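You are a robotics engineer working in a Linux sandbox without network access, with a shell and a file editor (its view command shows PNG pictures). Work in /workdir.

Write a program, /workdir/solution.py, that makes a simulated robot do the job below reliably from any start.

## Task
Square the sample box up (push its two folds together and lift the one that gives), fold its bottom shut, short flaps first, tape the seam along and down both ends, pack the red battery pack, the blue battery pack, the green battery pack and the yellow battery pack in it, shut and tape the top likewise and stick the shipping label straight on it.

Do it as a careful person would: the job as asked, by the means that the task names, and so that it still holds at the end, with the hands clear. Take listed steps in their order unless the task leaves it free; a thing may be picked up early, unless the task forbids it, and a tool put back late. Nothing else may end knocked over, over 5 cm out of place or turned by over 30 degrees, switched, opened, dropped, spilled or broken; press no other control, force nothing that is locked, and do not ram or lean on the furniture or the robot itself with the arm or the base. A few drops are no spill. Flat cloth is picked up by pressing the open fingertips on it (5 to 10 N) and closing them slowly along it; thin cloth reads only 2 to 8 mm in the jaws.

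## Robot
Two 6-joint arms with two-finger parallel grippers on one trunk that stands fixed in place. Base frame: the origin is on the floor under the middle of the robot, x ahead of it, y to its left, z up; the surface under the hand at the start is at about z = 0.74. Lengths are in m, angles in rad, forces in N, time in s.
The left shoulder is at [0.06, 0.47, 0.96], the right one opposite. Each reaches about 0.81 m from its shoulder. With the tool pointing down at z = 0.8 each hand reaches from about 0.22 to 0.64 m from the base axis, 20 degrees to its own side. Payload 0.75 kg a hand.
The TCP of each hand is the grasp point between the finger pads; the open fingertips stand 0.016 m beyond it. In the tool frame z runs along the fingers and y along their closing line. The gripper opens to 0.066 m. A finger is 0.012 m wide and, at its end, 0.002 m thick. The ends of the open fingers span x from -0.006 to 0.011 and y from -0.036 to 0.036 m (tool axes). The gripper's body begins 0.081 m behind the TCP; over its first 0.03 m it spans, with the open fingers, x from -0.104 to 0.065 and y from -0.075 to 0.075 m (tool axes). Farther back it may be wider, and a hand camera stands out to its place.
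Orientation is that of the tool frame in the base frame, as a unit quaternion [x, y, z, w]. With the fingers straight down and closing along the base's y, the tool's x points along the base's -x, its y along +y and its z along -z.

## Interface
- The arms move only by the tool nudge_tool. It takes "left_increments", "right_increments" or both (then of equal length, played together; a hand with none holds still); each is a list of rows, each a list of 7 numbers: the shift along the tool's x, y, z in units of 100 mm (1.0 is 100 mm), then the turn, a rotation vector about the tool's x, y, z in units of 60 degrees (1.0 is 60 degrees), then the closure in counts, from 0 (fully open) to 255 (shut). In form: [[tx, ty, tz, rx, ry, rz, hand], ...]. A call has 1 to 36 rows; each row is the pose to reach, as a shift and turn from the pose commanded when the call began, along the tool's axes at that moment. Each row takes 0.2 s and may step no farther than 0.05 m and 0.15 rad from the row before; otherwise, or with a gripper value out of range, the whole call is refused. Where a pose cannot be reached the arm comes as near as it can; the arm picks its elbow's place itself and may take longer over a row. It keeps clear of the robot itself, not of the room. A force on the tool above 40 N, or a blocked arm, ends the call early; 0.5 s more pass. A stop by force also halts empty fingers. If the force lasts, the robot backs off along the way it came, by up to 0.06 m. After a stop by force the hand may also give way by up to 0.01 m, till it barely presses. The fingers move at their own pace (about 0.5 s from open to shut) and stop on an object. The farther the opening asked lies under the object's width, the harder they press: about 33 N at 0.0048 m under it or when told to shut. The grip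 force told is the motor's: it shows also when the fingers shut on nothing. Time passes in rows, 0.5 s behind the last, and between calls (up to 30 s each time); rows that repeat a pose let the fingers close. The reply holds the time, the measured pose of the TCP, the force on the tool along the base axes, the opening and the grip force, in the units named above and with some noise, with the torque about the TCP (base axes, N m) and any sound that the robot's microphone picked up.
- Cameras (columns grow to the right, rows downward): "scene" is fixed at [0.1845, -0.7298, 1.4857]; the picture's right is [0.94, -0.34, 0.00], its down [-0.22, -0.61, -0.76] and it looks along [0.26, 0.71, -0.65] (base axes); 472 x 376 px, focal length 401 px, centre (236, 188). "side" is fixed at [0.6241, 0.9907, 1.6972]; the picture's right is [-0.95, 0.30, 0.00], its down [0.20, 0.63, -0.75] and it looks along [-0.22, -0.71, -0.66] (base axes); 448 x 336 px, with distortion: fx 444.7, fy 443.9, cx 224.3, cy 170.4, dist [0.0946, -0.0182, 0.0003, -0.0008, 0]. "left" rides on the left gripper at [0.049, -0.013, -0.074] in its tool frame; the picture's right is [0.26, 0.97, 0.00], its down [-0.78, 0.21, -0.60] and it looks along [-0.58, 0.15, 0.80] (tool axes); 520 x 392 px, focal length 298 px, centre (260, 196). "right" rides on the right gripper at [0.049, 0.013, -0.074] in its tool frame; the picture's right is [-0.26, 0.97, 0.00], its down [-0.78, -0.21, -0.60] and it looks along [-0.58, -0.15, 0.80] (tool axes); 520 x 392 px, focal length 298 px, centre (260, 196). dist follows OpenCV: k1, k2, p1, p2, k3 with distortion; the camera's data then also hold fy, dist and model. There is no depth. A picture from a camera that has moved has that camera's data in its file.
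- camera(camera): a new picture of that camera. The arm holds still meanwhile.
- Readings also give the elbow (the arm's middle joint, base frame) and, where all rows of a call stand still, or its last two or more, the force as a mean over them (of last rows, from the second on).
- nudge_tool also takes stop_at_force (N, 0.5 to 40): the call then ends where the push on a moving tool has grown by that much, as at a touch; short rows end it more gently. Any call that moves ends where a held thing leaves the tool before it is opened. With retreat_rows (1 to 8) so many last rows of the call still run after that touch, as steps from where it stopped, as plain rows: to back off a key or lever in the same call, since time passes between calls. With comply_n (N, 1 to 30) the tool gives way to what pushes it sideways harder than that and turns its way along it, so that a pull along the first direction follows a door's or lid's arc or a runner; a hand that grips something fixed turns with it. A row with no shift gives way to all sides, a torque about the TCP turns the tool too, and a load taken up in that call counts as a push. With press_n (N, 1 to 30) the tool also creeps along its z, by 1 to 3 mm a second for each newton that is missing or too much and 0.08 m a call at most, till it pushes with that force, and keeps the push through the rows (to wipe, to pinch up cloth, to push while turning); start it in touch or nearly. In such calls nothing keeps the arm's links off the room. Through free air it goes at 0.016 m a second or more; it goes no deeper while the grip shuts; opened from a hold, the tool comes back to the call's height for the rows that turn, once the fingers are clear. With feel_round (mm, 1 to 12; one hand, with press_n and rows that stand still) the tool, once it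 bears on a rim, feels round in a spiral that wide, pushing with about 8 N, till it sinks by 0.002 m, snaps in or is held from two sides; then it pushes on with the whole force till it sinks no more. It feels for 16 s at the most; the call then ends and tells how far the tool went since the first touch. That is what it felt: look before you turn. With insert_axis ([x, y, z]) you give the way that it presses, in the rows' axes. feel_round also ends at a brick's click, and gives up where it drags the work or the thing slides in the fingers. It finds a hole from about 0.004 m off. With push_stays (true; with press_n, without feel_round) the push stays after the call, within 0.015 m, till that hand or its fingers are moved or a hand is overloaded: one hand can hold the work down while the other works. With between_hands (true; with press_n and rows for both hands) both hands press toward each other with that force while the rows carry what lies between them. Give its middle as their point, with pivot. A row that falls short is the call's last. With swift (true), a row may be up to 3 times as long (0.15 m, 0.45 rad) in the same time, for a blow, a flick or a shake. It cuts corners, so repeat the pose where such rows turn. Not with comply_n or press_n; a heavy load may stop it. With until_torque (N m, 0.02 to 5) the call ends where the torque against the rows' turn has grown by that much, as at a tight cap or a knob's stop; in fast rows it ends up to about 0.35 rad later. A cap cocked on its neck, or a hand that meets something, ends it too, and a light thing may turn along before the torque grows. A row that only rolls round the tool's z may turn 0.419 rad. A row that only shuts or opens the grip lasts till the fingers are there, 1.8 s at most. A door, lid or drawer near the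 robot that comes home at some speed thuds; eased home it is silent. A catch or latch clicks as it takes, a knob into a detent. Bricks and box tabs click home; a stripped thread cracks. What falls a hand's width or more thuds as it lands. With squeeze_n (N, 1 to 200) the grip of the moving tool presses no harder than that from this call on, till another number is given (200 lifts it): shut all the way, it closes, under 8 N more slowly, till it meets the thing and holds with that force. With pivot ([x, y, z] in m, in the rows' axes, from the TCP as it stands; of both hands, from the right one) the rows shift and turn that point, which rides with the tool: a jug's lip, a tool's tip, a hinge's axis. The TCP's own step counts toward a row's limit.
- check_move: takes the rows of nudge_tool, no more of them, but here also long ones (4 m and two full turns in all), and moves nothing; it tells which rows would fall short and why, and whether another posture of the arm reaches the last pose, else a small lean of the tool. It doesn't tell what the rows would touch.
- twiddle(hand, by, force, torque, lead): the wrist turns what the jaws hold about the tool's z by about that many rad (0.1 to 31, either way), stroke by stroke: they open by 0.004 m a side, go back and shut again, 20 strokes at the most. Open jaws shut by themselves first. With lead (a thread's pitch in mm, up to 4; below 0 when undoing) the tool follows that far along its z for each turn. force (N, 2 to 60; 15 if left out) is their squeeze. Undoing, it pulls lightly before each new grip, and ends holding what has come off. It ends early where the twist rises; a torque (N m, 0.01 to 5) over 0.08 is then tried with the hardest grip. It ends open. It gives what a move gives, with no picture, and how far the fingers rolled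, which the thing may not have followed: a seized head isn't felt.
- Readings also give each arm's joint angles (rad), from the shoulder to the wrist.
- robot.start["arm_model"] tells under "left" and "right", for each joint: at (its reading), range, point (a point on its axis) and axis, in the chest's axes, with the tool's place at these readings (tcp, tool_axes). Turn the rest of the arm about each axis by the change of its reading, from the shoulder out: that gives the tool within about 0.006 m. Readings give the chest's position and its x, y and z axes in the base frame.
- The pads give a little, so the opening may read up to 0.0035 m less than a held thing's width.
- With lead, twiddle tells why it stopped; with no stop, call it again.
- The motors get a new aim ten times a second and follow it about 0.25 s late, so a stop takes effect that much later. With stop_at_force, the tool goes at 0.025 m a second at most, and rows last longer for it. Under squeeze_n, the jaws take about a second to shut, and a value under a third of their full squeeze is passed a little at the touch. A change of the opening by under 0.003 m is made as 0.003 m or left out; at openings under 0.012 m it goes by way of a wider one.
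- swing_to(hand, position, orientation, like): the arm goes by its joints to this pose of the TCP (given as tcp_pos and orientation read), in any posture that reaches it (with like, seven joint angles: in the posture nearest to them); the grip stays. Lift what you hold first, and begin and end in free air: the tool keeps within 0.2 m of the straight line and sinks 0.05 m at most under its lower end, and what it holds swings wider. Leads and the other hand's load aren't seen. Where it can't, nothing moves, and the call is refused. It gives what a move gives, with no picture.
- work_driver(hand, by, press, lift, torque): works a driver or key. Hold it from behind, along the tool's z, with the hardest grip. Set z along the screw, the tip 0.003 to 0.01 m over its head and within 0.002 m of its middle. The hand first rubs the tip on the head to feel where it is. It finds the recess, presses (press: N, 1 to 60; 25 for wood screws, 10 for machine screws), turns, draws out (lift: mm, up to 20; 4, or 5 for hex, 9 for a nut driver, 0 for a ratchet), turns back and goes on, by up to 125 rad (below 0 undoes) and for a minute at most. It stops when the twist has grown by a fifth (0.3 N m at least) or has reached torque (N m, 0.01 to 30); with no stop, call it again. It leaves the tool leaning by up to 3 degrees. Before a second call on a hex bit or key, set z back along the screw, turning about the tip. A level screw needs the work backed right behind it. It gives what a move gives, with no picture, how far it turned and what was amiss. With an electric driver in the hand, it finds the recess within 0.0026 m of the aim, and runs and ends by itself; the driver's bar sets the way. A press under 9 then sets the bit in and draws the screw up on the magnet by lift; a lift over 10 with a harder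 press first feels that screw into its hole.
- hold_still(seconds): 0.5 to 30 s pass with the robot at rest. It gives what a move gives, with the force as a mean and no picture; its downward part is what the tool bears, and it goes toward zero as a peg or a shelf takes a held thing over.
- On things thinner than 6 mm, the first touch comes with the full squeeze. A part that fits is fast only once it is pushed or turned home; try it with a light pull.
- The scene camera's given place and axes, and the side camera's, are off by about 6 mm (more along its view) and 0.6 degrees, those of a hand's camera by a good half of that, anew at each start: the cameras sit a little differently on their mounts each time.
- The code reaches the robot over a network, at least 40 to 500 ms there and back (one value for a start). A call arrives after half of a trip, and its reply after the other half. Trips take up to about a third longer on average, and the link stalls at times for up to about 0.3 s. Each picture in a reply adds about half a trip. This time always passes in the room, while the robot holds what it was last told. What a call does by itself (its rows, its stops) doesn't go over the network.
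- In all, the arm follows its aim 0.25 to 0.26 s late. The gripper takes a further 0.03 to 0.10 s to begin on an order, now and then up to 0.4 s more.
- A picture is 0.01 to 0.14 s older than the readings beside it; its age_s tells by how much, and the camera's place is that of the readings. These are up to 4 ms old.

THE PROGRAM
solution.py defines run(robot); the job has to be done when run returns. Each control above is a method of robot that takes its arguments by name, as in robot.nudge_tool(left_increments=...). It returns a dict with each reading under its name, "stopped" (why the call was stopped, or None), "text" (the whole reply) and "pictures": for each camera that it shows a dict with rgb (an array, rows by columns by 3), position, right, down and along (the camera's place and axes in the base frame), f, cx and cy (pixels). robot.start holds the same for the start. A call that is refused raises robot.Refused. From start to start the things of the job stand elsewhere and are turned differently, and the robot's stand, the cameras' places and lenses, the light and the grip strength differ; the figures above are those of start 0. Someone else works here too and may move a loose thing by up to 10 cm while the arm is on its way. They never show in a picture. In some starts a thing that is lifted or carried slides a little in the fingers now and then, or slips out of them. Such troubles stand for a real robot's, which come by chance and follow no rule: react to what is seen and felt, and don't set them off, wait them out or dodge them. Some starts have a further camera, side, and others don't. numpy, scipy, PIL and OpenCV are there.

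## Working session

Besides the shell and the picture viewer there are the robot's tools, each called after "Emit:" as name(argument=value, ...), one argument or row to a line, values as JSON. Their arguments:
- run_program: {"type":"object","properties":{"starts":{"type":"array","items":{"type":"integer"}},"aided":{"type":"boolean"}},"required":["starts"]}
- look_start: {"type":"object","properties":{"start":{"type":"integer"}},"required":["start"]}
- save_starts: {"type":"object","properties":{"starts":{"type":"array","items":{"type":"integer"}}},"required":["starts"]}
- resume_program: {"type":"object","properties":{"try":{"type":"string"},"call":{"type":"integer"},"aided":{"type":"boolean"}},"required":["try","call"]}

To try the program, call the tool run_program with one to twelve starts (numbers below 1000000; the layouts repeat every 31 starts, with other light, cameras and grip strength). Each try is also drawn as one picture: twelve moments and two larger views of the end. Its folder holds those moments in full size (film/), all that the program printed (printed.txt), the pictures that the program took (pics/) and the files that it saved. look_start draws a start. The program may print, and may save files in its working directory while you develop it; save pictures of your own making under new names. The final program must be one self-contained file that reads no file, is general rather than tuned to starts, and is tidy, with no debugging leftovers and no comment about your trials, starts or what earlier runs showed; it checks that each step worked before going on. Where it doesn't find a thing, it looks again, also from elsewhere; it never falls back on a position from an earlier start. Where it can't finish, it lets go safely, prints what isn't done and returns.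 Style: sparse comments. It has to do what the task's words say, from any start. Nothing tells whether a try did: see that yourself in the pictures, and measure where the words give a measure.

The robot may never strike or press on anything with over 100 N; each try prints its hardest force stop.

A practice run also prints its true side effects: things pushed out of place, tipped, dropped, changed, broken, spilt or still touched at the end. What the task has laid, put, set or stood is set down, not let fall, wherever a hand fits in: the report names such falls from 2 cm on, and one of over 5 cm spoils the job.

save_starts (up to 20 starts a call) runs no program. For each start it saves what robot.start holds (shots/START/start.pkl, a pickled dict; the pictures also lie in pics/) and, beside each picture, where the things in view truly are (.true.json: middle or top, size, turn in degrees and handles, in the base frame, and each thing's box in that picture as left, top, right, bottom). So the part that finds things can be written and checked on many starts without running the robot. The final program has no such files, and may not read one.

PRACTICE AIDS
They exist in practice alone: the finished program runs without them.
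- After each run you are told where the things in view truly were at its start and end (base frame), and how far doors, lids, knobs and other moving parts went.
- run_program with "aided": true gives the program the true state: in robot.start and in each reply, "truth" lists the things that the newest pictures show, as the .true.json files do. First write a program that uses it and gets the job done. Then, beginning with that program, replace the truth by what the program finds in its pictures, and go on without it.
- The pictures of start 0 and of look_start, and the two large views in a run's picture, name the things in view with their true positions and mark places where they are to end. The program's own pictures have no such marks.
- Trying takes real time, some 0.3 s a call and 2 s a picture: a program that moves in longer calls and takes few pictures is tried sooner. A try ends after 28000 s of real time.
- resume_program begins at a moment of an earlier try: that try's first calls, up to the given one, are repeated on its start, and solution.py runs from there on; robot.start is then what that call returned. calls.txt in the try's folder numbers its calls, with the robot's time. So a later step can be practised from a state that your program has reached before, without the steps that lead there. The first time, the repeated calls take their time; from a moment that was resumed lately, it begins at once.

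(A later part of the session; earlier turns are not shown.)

```bash
cd /workdir && cat p/c_see.py p/dev.py
```

```text
# ---------------------------------------------------------------- pictures

def sample(image, uv):
    shape = uv.shape[:-1]
    uv = uv.reshape(-1, 2).astype(np.float32)
    grid = np.pad(uv, ((0, -len(uv) % 512 or 512), (0, 0))).reshape(-1, 512, 2)
    values = cv2.remap(image, grid, None, cv2.INTER_LINEAR, borderValue=0)
    return values.reshape(-1, *image.shape[2:])[:len(uv)].reshape(shape + image.shape[2:])


def strokes(lines, spacing=0.005):
    """Points along straight lines, and their directions."""
    points, ways = [], []
    for a, b in np.asarray(lines, float):
        n = max(2, int(np.linalg.norm(b - a) / spacing))
        points.append(a + np.outer((np.arange(n) + 0.5) / n, b - a))
        ways.append(np.tile(unit(b - a), (n, 1)))
    return np.vstack(points), np.vstack(ways)


class View:
    def __init__(self, picture, place):
        self.picture, self.rgb = picture, np.asarray(picture['rgb'], np.uint8)
        self.f, self.middle = picture['f'], np.array([picture['cx'], picture['cy']]) - 0.5
        self.place = place
        self.free = np.ones(self.rgb.shape[:2], np.float32)
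        self.free[[0, -1]] = self.free[:, [0, -1]] = 0
        self.reliefs = {}
        tone = np.log(cv2.GaussianBlur(self.rgb.astype(np.float32), (0, 0), 0.7) + 12)
        self.tone = tone - 0.45 * tone.mean(2, keepdims=True)

    def project(self, points):
        p = apply(inv(self.place), points)
        return p[..., :2] / np.maximum(p[..., 2:], 0.01) * self.f + self.middle

    def rays(self, uv):
        return unit(np.c_[(uv - self.middle) / self.f, np.ones(len(uv))]) @ self.place[:3, :3].T

    def ground(self, uv, height):
        rays = self.rays(uv)
        return self.place[:3, 3] + rays * ((height - self.place[2, 3]) / np.minimum(rays[:, 2], -1e-3))[:, None]

    def shows(self, points):
        return sample(self.free, self.project(points)) > 0.99

    def relief(self, blur):
        """Edge strength for six directions of the edge's normal."""
        if blur not in self.reliefs:
            dx, dy = (cv2.Sobel(self.tone, -1, *k) / 4 for k in ((1, 0), (0, 1)))
            self.reliefs[blur] = []
            for a in np.arange(6) * np.pi / 6:
                across, along = (np.linalg.norm(dx * np.cos(b) + dy * np.sin(b), axis=2) for b in (a, a + np.pi / 2))
                layer = (np.clip((across - along - 0.02) / 0.1, 0, 1) * self.free).astype(np.float32)
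                self.reliefs[blur].append(cv2.GaussianBlur(cv2.dilate(layer, np.ones((blur, blur))), (0, 0), blur / 2))
        return self.reliefs[blur]

    def support(self, model, x, offsets, blur):
        """How well the edges in the picture bear the model out, for each of several shifts."""
        points, ways = model.lines(x)
        k = np.flatnonzero(model.visible(x, points, self))
        normal = self.normals(points[k], ways[k])[1]
        bins = np.round(np.arctan2(normal[:, 1], normal[:, 0]) * 6 / np.pi).astype(int) % 6
        score = np.zeros(len(offsets))
        for b in set(bins):
            uv = self.project(points[k][bins == b] + offsets[:, None])
            score += (sample(self.relief(blur)[b], uv) - 0.25 * sample(self.free, uv)).sum(1)
        return score

    def normals(self, points, ways):
        uv = self.project(points)
        along = unit(self.project(points + 1e-3 * ways) - uv + 1e-9)
        return uv, along[..., ::-1] * [-1, 1]

    def edges(self, points, ways, reach):
        """For points on lines: the nearest strong edge across the line, the line's normal and the edge's weight."""
        uv, normal = self.normals(points, ways)
        s = np.arange(-reach - 1.5, reach + 1.6, 0.5)
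        across = uv[:, None] + normal[:, None] * s[:, None]
        profile = sum(sample(self.tone, across + k * normal[:, None, ::-1] * [1, -1]) for k in (-1.5, 0, 1.5)) / 3
        slope = np.linalg.norm(profile[:, 4:] - profile[:, :-4], axis=-1)
        slope[sample(self.free, across).min(1) < 0.99] = 0
        left, here, right, s = slope[:, :-2], slope[:, 1:-1], slope[:, 2:], s[3:-3]
        merit = np.sqrt(here) * np.exp(-0.5 * (s / reach) ** 2) * (here > left) * (here >= right)
        k = np.arange(len(uv)), merit.argmax(1)
        fine = 0.25 * (right[k] - left[k]) / np.maximum(2 * here[k] - left[k] - right[k], 1e-6)
        weight = np.clip((here[k] - 0.03) / 0.09, 0, 1) * (merit[k] > 0)
        return uv + normal * (s[k[1]] + np.clip(fine, -0.5, 0.5))[:, None], normal, weight


def snap(views, model, x, spread, reaches=(5, 3, 2, 2)):
    """Fits the parameters of a model to the edges in the views; also gives the share of its lines that were found."""
    guess = x = np.array(x, float)
    for reach in reaches:
        points, ways = model.lines(x)
        found = []
        for view in views:
            k = np.flatnonzero(model.visible(x, points, view) & view.shows(points))
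            if len(k):
                found.append((view, k, *view.edges(points[k], ways[k], reach)))
        if sum(len(e[1]) for e in found) < 12:
            return x, 0.0

        def misses(x):
            points = model.lines(x)[0]
            return np.concatenate([((v.project(points[k]) - uv) * n).sum(1) for v, k, uv, n, _ in found])

        weight = np.concatenate([e[4] for e in found])
        for _ in range(4):
            e = misses(x)
            J = np.column_stack([(misses(x + d) - e) / 0.01 for d in np.diag(spread) * 0.01])
            w = weight / (1 + (e / (0.3 * reach)) ** 2) / reach
            x = x - spread * np.linalg.solve(J.T * w @ J + np.eye(len(x)), J.T * w @ e + (x - guess) / spread)
    return x, float(np.mean(weight * (np.abs(misses(x)) < 1)))


def search(views, model, x, span, twist):
    """Fits a model whose place on the table is known only roughly."""
    x = np.array(x, float)
    step = 0.004 if span < 0.05 else 0.008
    offsets = np.array(list(product(*[np.arange(-span, span + 1e-6, step)] * 2, [0])))
    turns = np.arange(-twist, twist + 1e-6, step * 8)
    score = np.array([sum(v.support(model, x + np.eye(len(x))[2] * a, offsets, 3 if span < 0.05 else 6) for v in views)
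                      for a in turns])
    fits = []
    for _ in range(3):
        i, j = np.unravel_index(score.argmax(), score.shape)
        fits.append(snap(views, model, x + np.r_[offsets[j, :2], turns[i], np.zeros(len(x) - 3)], model.spread,
                         (7, 5, 3, 2, 2)))
        score[np.ix_(np.abs(turns - turns[i]) < 0.07, np.linalg.norm(offsets - offsets[j], axis=1) < 0.009)] = -1e9
    return max(fits, key=lambda fit: fit[1])


def ground_map(height, step):
    x, y = np.meshgrid(np.arange(0.15, 0.8, step), np.arange(-0.85, 0.6, step), indexing='ij')
    return np.stack([x, y, np.full_like(x, height)], -1)


def shade(rgb, name):
    r, g, b = np.moveaxis(np.log(cv2.GaussianBlur(rgb.astype(np.float32), (0, 0), 0.8) + 6), -1, 0)
    rg, gb = r - g, g - b
    brown = (rg > 0.12) & (rg < 0.5) & (gb > 0.12) & (gb < 0.66) & (r > 3.7)
    if name == 'card':
        return brown * np.clip((r - np.median(r[brown]) if brown.any() else 0) * 1.5 + 0.5, 0, 1)
    return {'red': (rg > 0.58) & (gb < 0.3), 'blue': (rg < -0.22) & (gb < -0.24), 'green': (rg < -0.22) & (gb > 0.15),
            'yellow': (gb > 0.85) & (rg < 0.42) & (gb > 2.6 * rg), 'brown': brown,
            'white': (np.abs(rg - 0.03) < 0.12) & (np.abs(gb - 0.06) < 0.14) & (g > 4.95)}[name]


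def top_view(views, name, height, step):
    """How much of a shade the views show at each place of a level plane, and whether any of them shows it."""
    grid = ground_map(height, step)
    total, count = np.zeros((2, *grid.shape[:2]), np.float32)
    for view in views:
        uv = view.project(grid)
        rays = grid - view.place[:3, 3]
        weight = sample(view.free, uv) * (unit(rays)[..., 2] ** 4 * (rays[..., 2] < 0))
        total += weight * sample(shade(view.rgb, name).astype(np.float32), uv)
        count += weight
    return grid, total / np.maximum(count, 1e-6), count > 0.02


def spots(views, model, x, span, step=0.003):
    """The two places near x where the model's shape shows best in its shade."""
    grid, field, seen = top_view(views, model.shade, TABLE + model.height, step)
    field = np.where(seen, field, 0.3 if model.shade == 'card' else 0).astype(np.float32)
    n = int(model.radius / step) + 6
    local = np.stack(np.meshgrid(*[np.arange(-n, n + 1) * step] * 2, indexing='ij'), -1)
    turns, scores, found = x[2] + np.arange(-model.twist, model.twist, 0.07), [], []
    for a in turns:
        inside = model.shape(local @ turn(Z, a)[:2, :2]).astype(np.float32)
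        ring = cv2.dilate(inside, np.ones((9, 9))) - inside
        scores.append(cv2.filter2D(field, -1, inside / inside.sum() - ring / ring.sum(), borderType=cv2.BORDER_CONSTANT))
    score = np.where(np.linalg.norm(grid[..., :2] - x[:2], axis=-1) < span, np.max(scores, 0), -1)
    for _ in range(2):
        k = np.unravel_index(score.argmax(), score.shape)
        found.append(np.r_[grid[k][:2], turns[np.argmax([layer[k] for layer in scores])], x[3:]])
        score[np.linalg.norm(grid - grid[k], axis=-1) < 0.04] = -1
    return found


# ---------------------------------------------------------------- things

def hidden(points, eye, blocks):
    behind = np.zeros(len(points), bool)
    for T, half in blocks:
        p = apply(inv(T), points)
        d = apply(inv(T), eye) - p + 1e-9
        t = (np.multiply.outer([[-1], [1]], np.maximum(np.asarray(half) - 2e-4, 0)) - p) / d
        behind |= t.min(0).max(1).clip(1e-4) < t.max(0).min(1).clip(None, 1)
    return behind


class Solid:
    """A thing made of blocks, outlined by their silhouettes. Parameters: x, y, yaw and an error of height."""
    spread = np.array([0.01, 0.01, 0.1, 0.001])
    shade, enough, rims = None, 0.5, {}

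    @classmethod
    def rim(cls, half):
        key = tuple(half)
        if key not in cls.rims:
            rows = []
            for k, s, t in product(range(3), (1, -1), (1, -1)):
                way, a, b = np.roll(np.eye(3), -k, 0) * [[1], [s], [t]]
                if half[k] > 0.004:
                    points, ways = strokes([[(a + b - way) * half, (a + b + way) * half]], 0.007)
                    rows.append(np.stack([points, ways, ways * 0 + a, ways * 0 + b]))
            cls.rims[key] = np.concatenate(rows, 1)
        return cls.rims[key]

    def outline(self, x):
        parts = [self.rim(half) @ T[:3, :3].T + np.outer([1, 0, 0, 0], T[:3, 3])[:, None] for T, half in self.blocks(x)]
        return np.concatenate(parts, 1)

    def lines(self, x):
        return self.outline(x)[:2]

    def visible(self, x, points, view):
        eye = view.place[:3, 3]
        facing = (self.outline(x)[2:] * (eye - points)).sum(-1) > 0
        return (facing[0] != facing[1]) & ~hidden(points, eye, self.blocks(x))

    def bulk(self, x):
        return self.blocks(x)

    def likeness(self, views, x):
        return 1.0

    def refine(self, views, x):
        x, share = search(views, self, x, 0.012, 0.065)
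        return x, share * self.likeness(views, x)

    def fit(self, views, x, span):
        """The parameters, and a score up to 1."""
        if span < 0.02:
            return self.refine(views, x)
        guesses = spots(views, self, x, span) if self.shade else [search(views, self, x, min(span, 0.12), 0.4)[0]]
        return max((self.refine(views, guess) for guess in guesses), key=lambda fit: fit[1])


class Slab(Solid):
    """A level block of one shade whose top is at the given height."""
    twist = np.pi / 2

    def __init__(self, shade, size, height):
        self.shade, self.half, self.height = shade, np.array(size) / 2, height
        self.radius = np.linalg.norm(self.half)

    def shape(self, p):
        return (np.abs(p) < self.half[:2]).all(-1)

    def place(self, x):
        return flat(*x[:3], TABLE + self.height - self.half[2] + x[3])

    def blocks(self, x):
        return [(self.place(x), self.half)]

    def likeness(self, views, x):
        """Whether the top shows enough of the shade."""
        points = apply(self.place(x), np.array(list(product(*[np.linspace(-0.9, 0.9, 9)] * 2, [1]))) * self.half)
        shown = np.concatenate([sample(shade(v.rgb, self.shade).astype(np.float32), v.project(points))[v.shows(points)]
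                                for v in views])
        return min(1.0, shown.sum() / max(len(shown), 20) / 0.45)


class Pack(Slab):
    THICK = 0.02

    def __init__(self, colour, height=THICK):
        super().__init__(colour, (0.108, 0.051, self.THICK), height)


class Label(Slab):
    """The label on its feeder, with its near end overhanging."""
    twist = rad(50)

    def __init__(self, height=0.075):
        super().__init__('white', (0.114, 0.076, 0.0005), height)

    def bulk(self, x):
        return self.blocks(x) + [(flat(*x[:3]) @ pose([0.026, 0, 0.0375]), (0.059, 0.06, 0.0375))]


class Carton(Solid):
    """The box on its side, on its end or upright. Further parameters: the skew, and the angles of the flaps at one
    end, inward from straight: the long ones at +y and -y, the short ones at +x and -x."""
    LONG, WIDE, BOARD, FLAP = 0.11, 0.075, 0.0036, 0.075
    RIM, LOW_RIM = 0.0455, 0.0418
    spread = np.array([0.01, 0.01, 0.1, 0.001, 0.03, 0.1, 0.1, 0.1, 0.1])
    enough = 0.3

    def __init__(self, stance, other_end=0):
        self.stance, self.other_end = stance, rad(other_end)

    def place(self, x):
        height, R = {'side': (self.BOARD + self.WIDE * np.cos(x[4]), turn(X, np.pi / 2)),
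                     'end': (self.BOARD + self.LONG, turn(Y, -np.pi / 2)),
                     'upright': (self.RIM + (self.BOARD / 2 if self.other_end else self.FLAP), None)}[self.stance]
        return flat(*x[:3], TABLE + x[3] + height) @ pose([0, 0, 0], R)

    def blocks(self, x):
        B, out, t = self.place(x), [], self.BOARD / 2
        side = np.array([np.sin(x[4]), np.cos(x[4]), 0])
        across = np.cross(side, Z)
        walls = [(k * side * self.WIDE, k * Y, self.LONG, self.RIM) for k in (1, -1)]
        walls += [(k * X * self.LONG, k * across, self.WIDE, self.LOW_RIM) for k in (1, -1)]
        for (middle, normal, half, rim), angle in zip(walls, np.minimum(x[5:], rad(93))):
            W = B @ pose(middle + normal * t, frame(Z, normal))
            out.append((W, (half, t, rim)))
            for end, a in ((1, angle), (-1, self.other_end)):
                hinge = W @ pose(end * rim * Z, turn(X, end * a))
                out.append((hinge @ pose(end * Z * self.FLAP / 2), (half - 0.002, t, self.FLAP / 2)))
        return out

    def bulk(self, x):
        return self.blocks(x) + [(self.place(x), (self.LONG, self.WIDE * np.cos(x[4]), 0.02))]

    def refine(self, views, x):
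        x = super().refine(views, x)[0]
        for k in range(4, 9):
            trials = x + np.outer(np.arange(-12, 13) * (0.025 if k == 4 else 0.07), np.eye(9)[k])
            x = max(trials, key=lambda t: sum(v.support(self, t, np.zeros((1, 3)), 3)[0] for v in views)
                    - 5 * abs(t[k] - x[k]))
        return snap(views, self, x, self.spread)


class FlatCarton(Carton):
    spread = np.r_[Solid.spread, [0.002] * 5]
    shade, height, radius, twist = 'card', 0.011, 0.23, rad(60)
    REST = 0, rad(88), 0, 0, 0, 0

    def __init__(self):
        super().__init__('side')

    def shape(self, p):
        return (np.abs(p) < [0.185, 0.12]).all(-1)

    def bulk(self, x):
        return [(flat(*x[:3], TABLE + 0.006), (0.187, 0.121, 0.006))]

    def refine(self, views, x):
        return Solid.refine(self, views, x)


class Gun(Solid):
    """The tape gun on its side: the head at +x, the roll on top."""
    ROLL, ROLLER = np.array([0.037, 0.0095, 0.029]), np.array([0.1425, -0.0505, 0.029])
    HANDLE = pose([-0.0893, -0.017, 0.029]), (0.0642, 0.0095, 0.0175)
    CIRCLES = (0.054, 0.053), (0.054, 0.005), (0.037, 0.055)
    BALLS = np.array([[*ROLL, 0.058], [0.12, -0.03, 0.029, 0.04], [-0.09, -0.017, 0.029, 0.022],
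                      [-0.135, -0.017, 0.029, 0.022]])
    shade, height, radius, twist = 'red', 0.05, 0.17, np.pi

    def shape(self, p):
        handle = (np.abs(p - self.HANDLE[0][:2, 3]) < self.HANDLE[1][:2]).all(-1)
        return handle | (np.linalg.norm(p - self.ROLL[:2], axis=-1) < 0.037)

    def place(self, x):
        return flat(*x[:3], TABLE + x[3])

    def blocks(self, x):
        return [(self.place(x) @ self.HANDLE[0], self.HANDLE[1])]

    def bulk(self, x):
        return self.blocks(x) + [(self.place(x) @ pose([0.07, 0, 0.029]), (0.09, 0.066, 0.029))]

    def outline(self, x):
        a = np.arange(60) * np.pi / 30
        out = np.c_[np.cos(a), np.sin(a), 0 * a]
        rings = [np.stack([np.r_[self.ROLL[:2], z] + r * out, np.cross(Z, out), out * (r > 0.05) - Z * (r < 0.05),
                           0 * out + Z * np.sign(z - 0.029)]) for r, z in self.CIRCLES]
        T = self.place(x)
        rings = np.concatenate(rings, 1) @ T[:3, :3].T + np.outer([1, 0, 0, 0], T[:3, 3])[:, None]
        return np.concatenate([super().outline(x), rings], 1)

    def visible(self, x, points, view):
        core = [(self.place(x) @ pose(self.ROLL, turn(Z, a)), (0.0375, 0.0375, 0.024)) for a in (0, 0.52, 1.05)]
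        return super().visible(x, points, view) & ~hidden(points, view.place[:3, 3], core)


class HeldGun(Gun):
    """The gun as it may have shifted and turned in the fingers."""
    PINCH = np.array([-0.03, -0.017, 0.0065])
    spread = np.array([0.004, 0.0005, 0.003, 0.01, 0.06, 0.01])

    def __init__(self, expected):
        self.expected = expected

    def place(self, x):
        return self.expected @ shift(about(self.PINCH + [-0.007, 0, 0.015], turn(x[3:], 1)), x[:3])


# ================= dev harness
import glob, pickle, time, traceback, copy, io, sys
np.set_printoptions(suppress=True, linewidth=200, precision=4)
LOG = []; FINDS = []; CFG = dict(resume=None, stop=99, fix=True, snaps=True, strict=True)
import builtins
OUT=[]
def print(*a):
    s=' '.join(map(str,a)); OUT.append(s)
class Spy:
    def __init__(self, robot):
        self.r = robot; self.start = robot.start; self.Refused = robot.Refused; self.n = 0; self.truth = []; self.rig=None; self.gauge=np.eye(4)
    def __getattr__(self, name):
        if name.startswith('__'): raise AttributeError(name)
        def call(**k):
            r = getattr(self.r, name)(**k); self.n += 1
            if name=='camera' and r.get('truth'): self.truth += [dict(t,n=self.n) for t in r['truth']]
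            g=self.rig; f=sys._getframe(1); where=[]
            while f and f.f_code.co_name not in ('main','attempt'): where.append('%s:%d'%(f.f_code.co_name,f.f_lineno)); f=f.f_back
            LOG.append(dict(n=self.n, call=name, args=k, where=where[::-1], reply={a:b for a,b in r.items() if a not in('text','pictures')}, **({} if g is None else dict(goal={h:g.goal[h].copy() for h in HANDS}, push=dict(g.push)))))
            if name!='camera':
                extra=[l for l in r['text'].split('\n') if 'out of reach' in l or not l.startswith(('time','left','right','chest','stops so far','heard: rip'))]
                if extra: print('   [%d]'%self.n, where[::-1][:2], ' | '.join(extra)[:200])
            return r
        return call
def true_state(T, name, model, x, gauge):
    """parameters from the truth, in the calibrated frame"""
    x=np.array(x,float); P=lambda p: apply(gauge,p); dy=plan(gauge)[2]
    if name!='box':
        tn={'gun':'red tape gun','label':'shipping label'}.get(name,'battery pack'); c=[t for t in T if t['name']==tn]
        if not c: return None
        n=max(t['n'] for t in c) if tn!='battery pack' else 0
        t=min([t for t in c if t['n']>=n],key=lambda t:np.linalg.norm(P(t['centre'])-model.place(x)[:3,3])); x[:2]=P(t['centre'])[:2]
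        yaw=rad(t['yaw']+(90 if name=='label' else 0))+dy; x[2]+=wrap(yaw-x[2],2*np.pi if name=='gun' else np.pi)
        x[3]=t['centre'][2]-TABLE-(0.029 if name=='gun' else model.height-model.half[2]); return x
    D={t['name'][11:]:t for t in T if t['name'].startswith('sample box')}
    def pts(x,flip):
        Bk=model.blocks(x); out={}
        for k,n in enumerate(np.array(['back','front','right','left'])[flip[0]]):
            W,half=Bk[3*k]; out['' if n=='front' else n+' wall']=('centre',W[:3,3],None)
            for j,(e,en) in enumerate(zip((1,-1),flip[1])): out['%s %s flap'%(n,en)]=('pivot',apply(W,[0,0,e*half[2]]),5+k if j==0 else None)
        return out
    best=None
    for flip in product(([0,1,2,3],[1,0,3,2],[1,0,2,3],[0,1,3,2]),(['bottom','top'],['top','bottom'])):
        ks=[k for k in pts(x,flip) if k in D]
        if len(ks)<3: return None
        def res(p):
            o=pts(np.r_[p,x[5:]],flip); return np.r_[np.concatenate([o[k][1]-P(D[k][o[k][0]]) for k in ks]),(p-x[:5])*[0,0,1e-3,0,1e-3]]
        r=least_squares(res,x[:5],max_nfev=8)
        if abs(r.x[2]-x[2])<0.8 and (best is None or r.cost<best[0].cost): best=r,flip,ks
    if best is None: return None
    r,flip,ks=best; x[:5]=r.x; o=pts(x,flip)
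    for k in range(5,9): x[k]=np.nan
    for k in ks:
        if o[k][2]: x[o[k][2]]=rad(D[k]['now'])
    if np.abs(r.fun).max()>0.004: print('      truth fits badly %.3f'%np.abs(r.fun).max())
    return x
def packv(views): return [(cv2.imencode('.png',v.rgb)[1],v.f,v.middle,v.place,np.packbits(v.free>0.5)) for v in views]
def fmt(x): return ' '.join('%.1f'%v for v in np.r_[x[:2]*1000,np.degrees(x[2]),x[3]*1000,np.degrees(x[4:])])
_find=Bench.find
def find(self,name,*guesses,hands=HANDS):
    spy=self.rig.robot; n0=spy.n; gs=guesses or [(self.model[name],self.at[name])]; seen=[]
    def watch(*a):
        v=Bench.watch(self,*a); seen.append(v); return v
    self.watch=watch; k=None
    try: k=_find(self,name,*guesses,hands=hands)
    finally:
        del self.watch
        T=[t for t in spy.truth if t['n']>n0]; model,x=(self.model[name],self.at[name]) if k is not None else gs[0]
        tx=true_state(T,name,model,x,spy.gauge) if T else None
        FINDS.append(dict(n=spy.n,name=name,guesses=gs,views=[packv(v) for v in seen],k=k,x=x,true=tx,T=T))
        sc=snap(seen[-1],model,x,model.spread,(2,))[1] if seen else 0
        print('  [%d] %s k=%s looks=%d share %.2f at %s'%(spy.n,name,k,len(seen),sc,fmt(x)), '' if tx is None else '| err '+fmt(x-tx))
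    if CFG['fix'] and tx is not None:
        tx=np.where(np.isnan(tx),x,tx); e=np.abs(x-tx)
        if name=='box' and tx[5]>1.4: e[7:]=0
        if e[:2].max()>0.005 or e[2]>0.04 or (e[4:]>0.15).any(): print('      FIXED'); self.note(name,model,tx)
    return k
Bench.find=find
_unmoved=Bench.unmoved
def unmoved(self,name,h):
    rig=self.rig; shoot=rig.shoot; got=[]
    rig.shoot=lambda h: got.append(shoot(h)) or got[-1]
    try: ok=_unmoved(self,name,h)
    finally: del rig.shoot
    m,b=self.model[name],self.at[name]; x,sh=snap([got[0][0]],m,b,m.spread*0.3,(12,8,5,3,3))
    FINDS.append(dict(n=rig.robot.n,name=name,guesses=[(m,b)],views=[packv([got[0][0]])],k='near',x=x,true=None))
    print('  [%d] near %s %s share %.2f moved %s'%(rig.robot.n,name,ok,sh,fmt((x-b)[:4])))
    return ok
Bench.unmoved=unmoved
_measure=Job.measure_gun
def measure_gun(self):
    rig=self.rig; shoot=rig.shoot; got=[]; H=self.gun; n0=rig.robot.n
    rig.shoot=lambda h: got.append(shoot(h)) or got[-1]
    try: _measure(self)
    finally: del rig.shoot
    D=inv(H)@self.gun; s='  [%d] in hand: roller %s turn %s'%(rig.robot.n,((apply(D,Gun.ROLLER)-Gun.ROLLER)*1000).round(1),np.degrees(rotvec(D[:3,:3])).round(1))
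    if rig.robot.truth:
        rig.robot.camera(camera='side' if 'side' in CFG['cams'] else 'scene')
        for t in [t for t in rig.robot.truth if t['n']>n0 and t['name']=='red tape gun'][-1:]:
            G=inv(rig.now('right')@self.gun)@rig.robot.gauge; s+=' true: centre %s handle %s'%(((apply(G,t['centre'])-[0,0,0.029])*1000).round(),((apply(G,t['handles'][0])-[-0.094,-0.0175,0.029])*1000).round())
    FINDS.append(dict(n=rig.robot.n,name='held',H=H,H2=self.gun,views=[packv([got[0][0]])],k='held')); print(s)
Job.measure_gun=measure_gun
_scan=Bench.scan
def scan(self):
    shots=_scan(self); self.rig.robot.shots=shots; return shots
Bench.scan=scan
_look=Rig.look
def look(self,h,*a,**k):
    v=_look(self,h,*a,**k); who=sys._getframe(1).f_code.co_name
    if who in('taped','in_box'): FINDS.append(dict(n=self.robot.n,name=who,views=[packv([v])],k=who,at=copy.deepcopy(sys._getframe(1).f_locals['self'].bench.at)))
    return v
Rig.look=look
def after_survey(job,spy):
    b=job.bench; P=[];Q=[]
    for name in PACKS+('gun','label'):
        tx=true_state(spy.truth,name,b.model[name],b.at[name],np.eye(4))
        if tx is not None and np.linalg.norm((tx-b.at[name])[:2])<0.02: P.append(tx[:2]); Q.append(b.at[name][:2])
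    if P:
        P=np.c_[P,np.full(len(P),TABLE)]; Q=np.c_[Q,np.full(len(Q),TABLE)]
        r=least_squares(lambda p:(apply(flat(*p,0),P)-Q).ravel(),np.zeros(3),loss='soft_l1',f_scale=0.001); spy.gauge=flat(*r.x,0); print('  gauge',((apply(spy.gauge,[.4,0,0])-[.4,0,0])*1000).round(1),'%.2f'%np.degrees(r.x[2]))
    V=[v for *_,v in spy.shots]
    for name in b.at:
        m=b.model[name]; tx=true_state(spy.truth,name,m,b.at[name],spy.gauge) if spy.truth else None
        print('  %s share %.2f at %s'%(name,snap(V,m,b.at[name],m.spread,(2,))[1],fmt(b.at[name][:4])),'' if tx is None else '| err '+fmt((b.at[name]-tx)[:4]))
    pickle.dump(([(h,q) for h,q,_ in spy.shots],packv(V),job.rig.lens,spy.truth,spy.gauge),open('survey.pkl','wb'))
def checkpoint(job,spy,k):
    job.rig.robot=None; last=job.rig.last; job.rig.last={a:b for a,b in last.items() if a!='pictures'}
    class P(pickle.Pickler):
        def persistent_id(self,o): return o.__name__ if isinstance(o,type) and globals().get(o.__name__) is o and o.__module__==Job.__module__ else None
    P(open('ck%02d.pkl'%k,'wb')).dump((job,spy.n,spy.gauge,CFG['cams'])); job.rig.robot=spy
    return P
class U(pickle.Unpickler):
    def persistent_load(self,name): return globals()[name]
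class PP(pickle.Pickler):
    def persistent_id(self,o): return o.__name__ if isinstance(o,type) and globals().get(o.__name__) is o and o.__module__==Job.__module__ else None
def main(robot):
    spy=Spy(robot); first=0
    if robot.start['time']>1:
        cks=[(f,U(open(f,'rb')).load()) for r in CFG['resume'] for f in glob.glob('/workdir/runs/%s*/ck*.pkl'%r)]
        f,ck=min(cks,key=lambda c:1e-4*abs(c[1][0].rig.last['time']-robot.start['time'])+sum(np.abs(np.array(c[1][0].rig.last[h+'_tcp_pos'])-robot.start[h+'_tcp_pos']).sum()*10+np.abs(np.array(c[1][0].rig.last[h+'_joint angles'])-robot.start[h+'_joint angles']).sum() for h in HANDS)); first=int(f[-6:-4])
        job,spy.n,spy.gauge,CFG['cams']=ck; job.rig.robot=spy; print('resumed',f,job.rig.last['time'],robot.start['time'])
        exec(CFG.get('do',''),globals(),locals())
    else: job=Job(spy); CFG['cams']=list(robot.start['pictures'])
    spy.rig=job.rig
    for k,(text,action,*args) in list(enumerate(job.steps()))[first:CFG['stop']]:
        print('== %d %s [%d] t=%.0f'%(k,text,spy.n,job.rig.last['time'])); checkpoint(job,spy,k)
        try: action(*args) if CFG['strict'] else job.attempt(action,*args)
        finally:
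            if CFG['snaps'] and k:
                c='side' if 'side' in CFG['cams'] else 'scene'; cv2.imwrite('s%02d.png'%k,spy.camera(camera=c)['pictures'][c]['rgb'][...,::-1])
        if k==0: after_survey(job,spy)
    checkpoint(job,spy,k+1)
    for h in HANDS: job.rig.park(h)
    print('DONE t=%.0f'%job.rig.last['time'])
def run(robot):
    try: main(robot)
    except BaseException as e: print('FAILED',repr(e),[(f.name,f.lineno) for f in traceback.extract_tb(e.__traceback__)[2:]])
    finally:
        PP(open('log.pkl','wb')).dump((LOG,FINDS)); open('out.txt','w').write('\n'.join(OUT)+'\n')
        builtins.print([s for s in OUT if s.startswith('==')][-1:],*[s[:200] for s in OUT if s.startswith(('trouble','FAILED','DONE'))][-4:],sep='\n')
```

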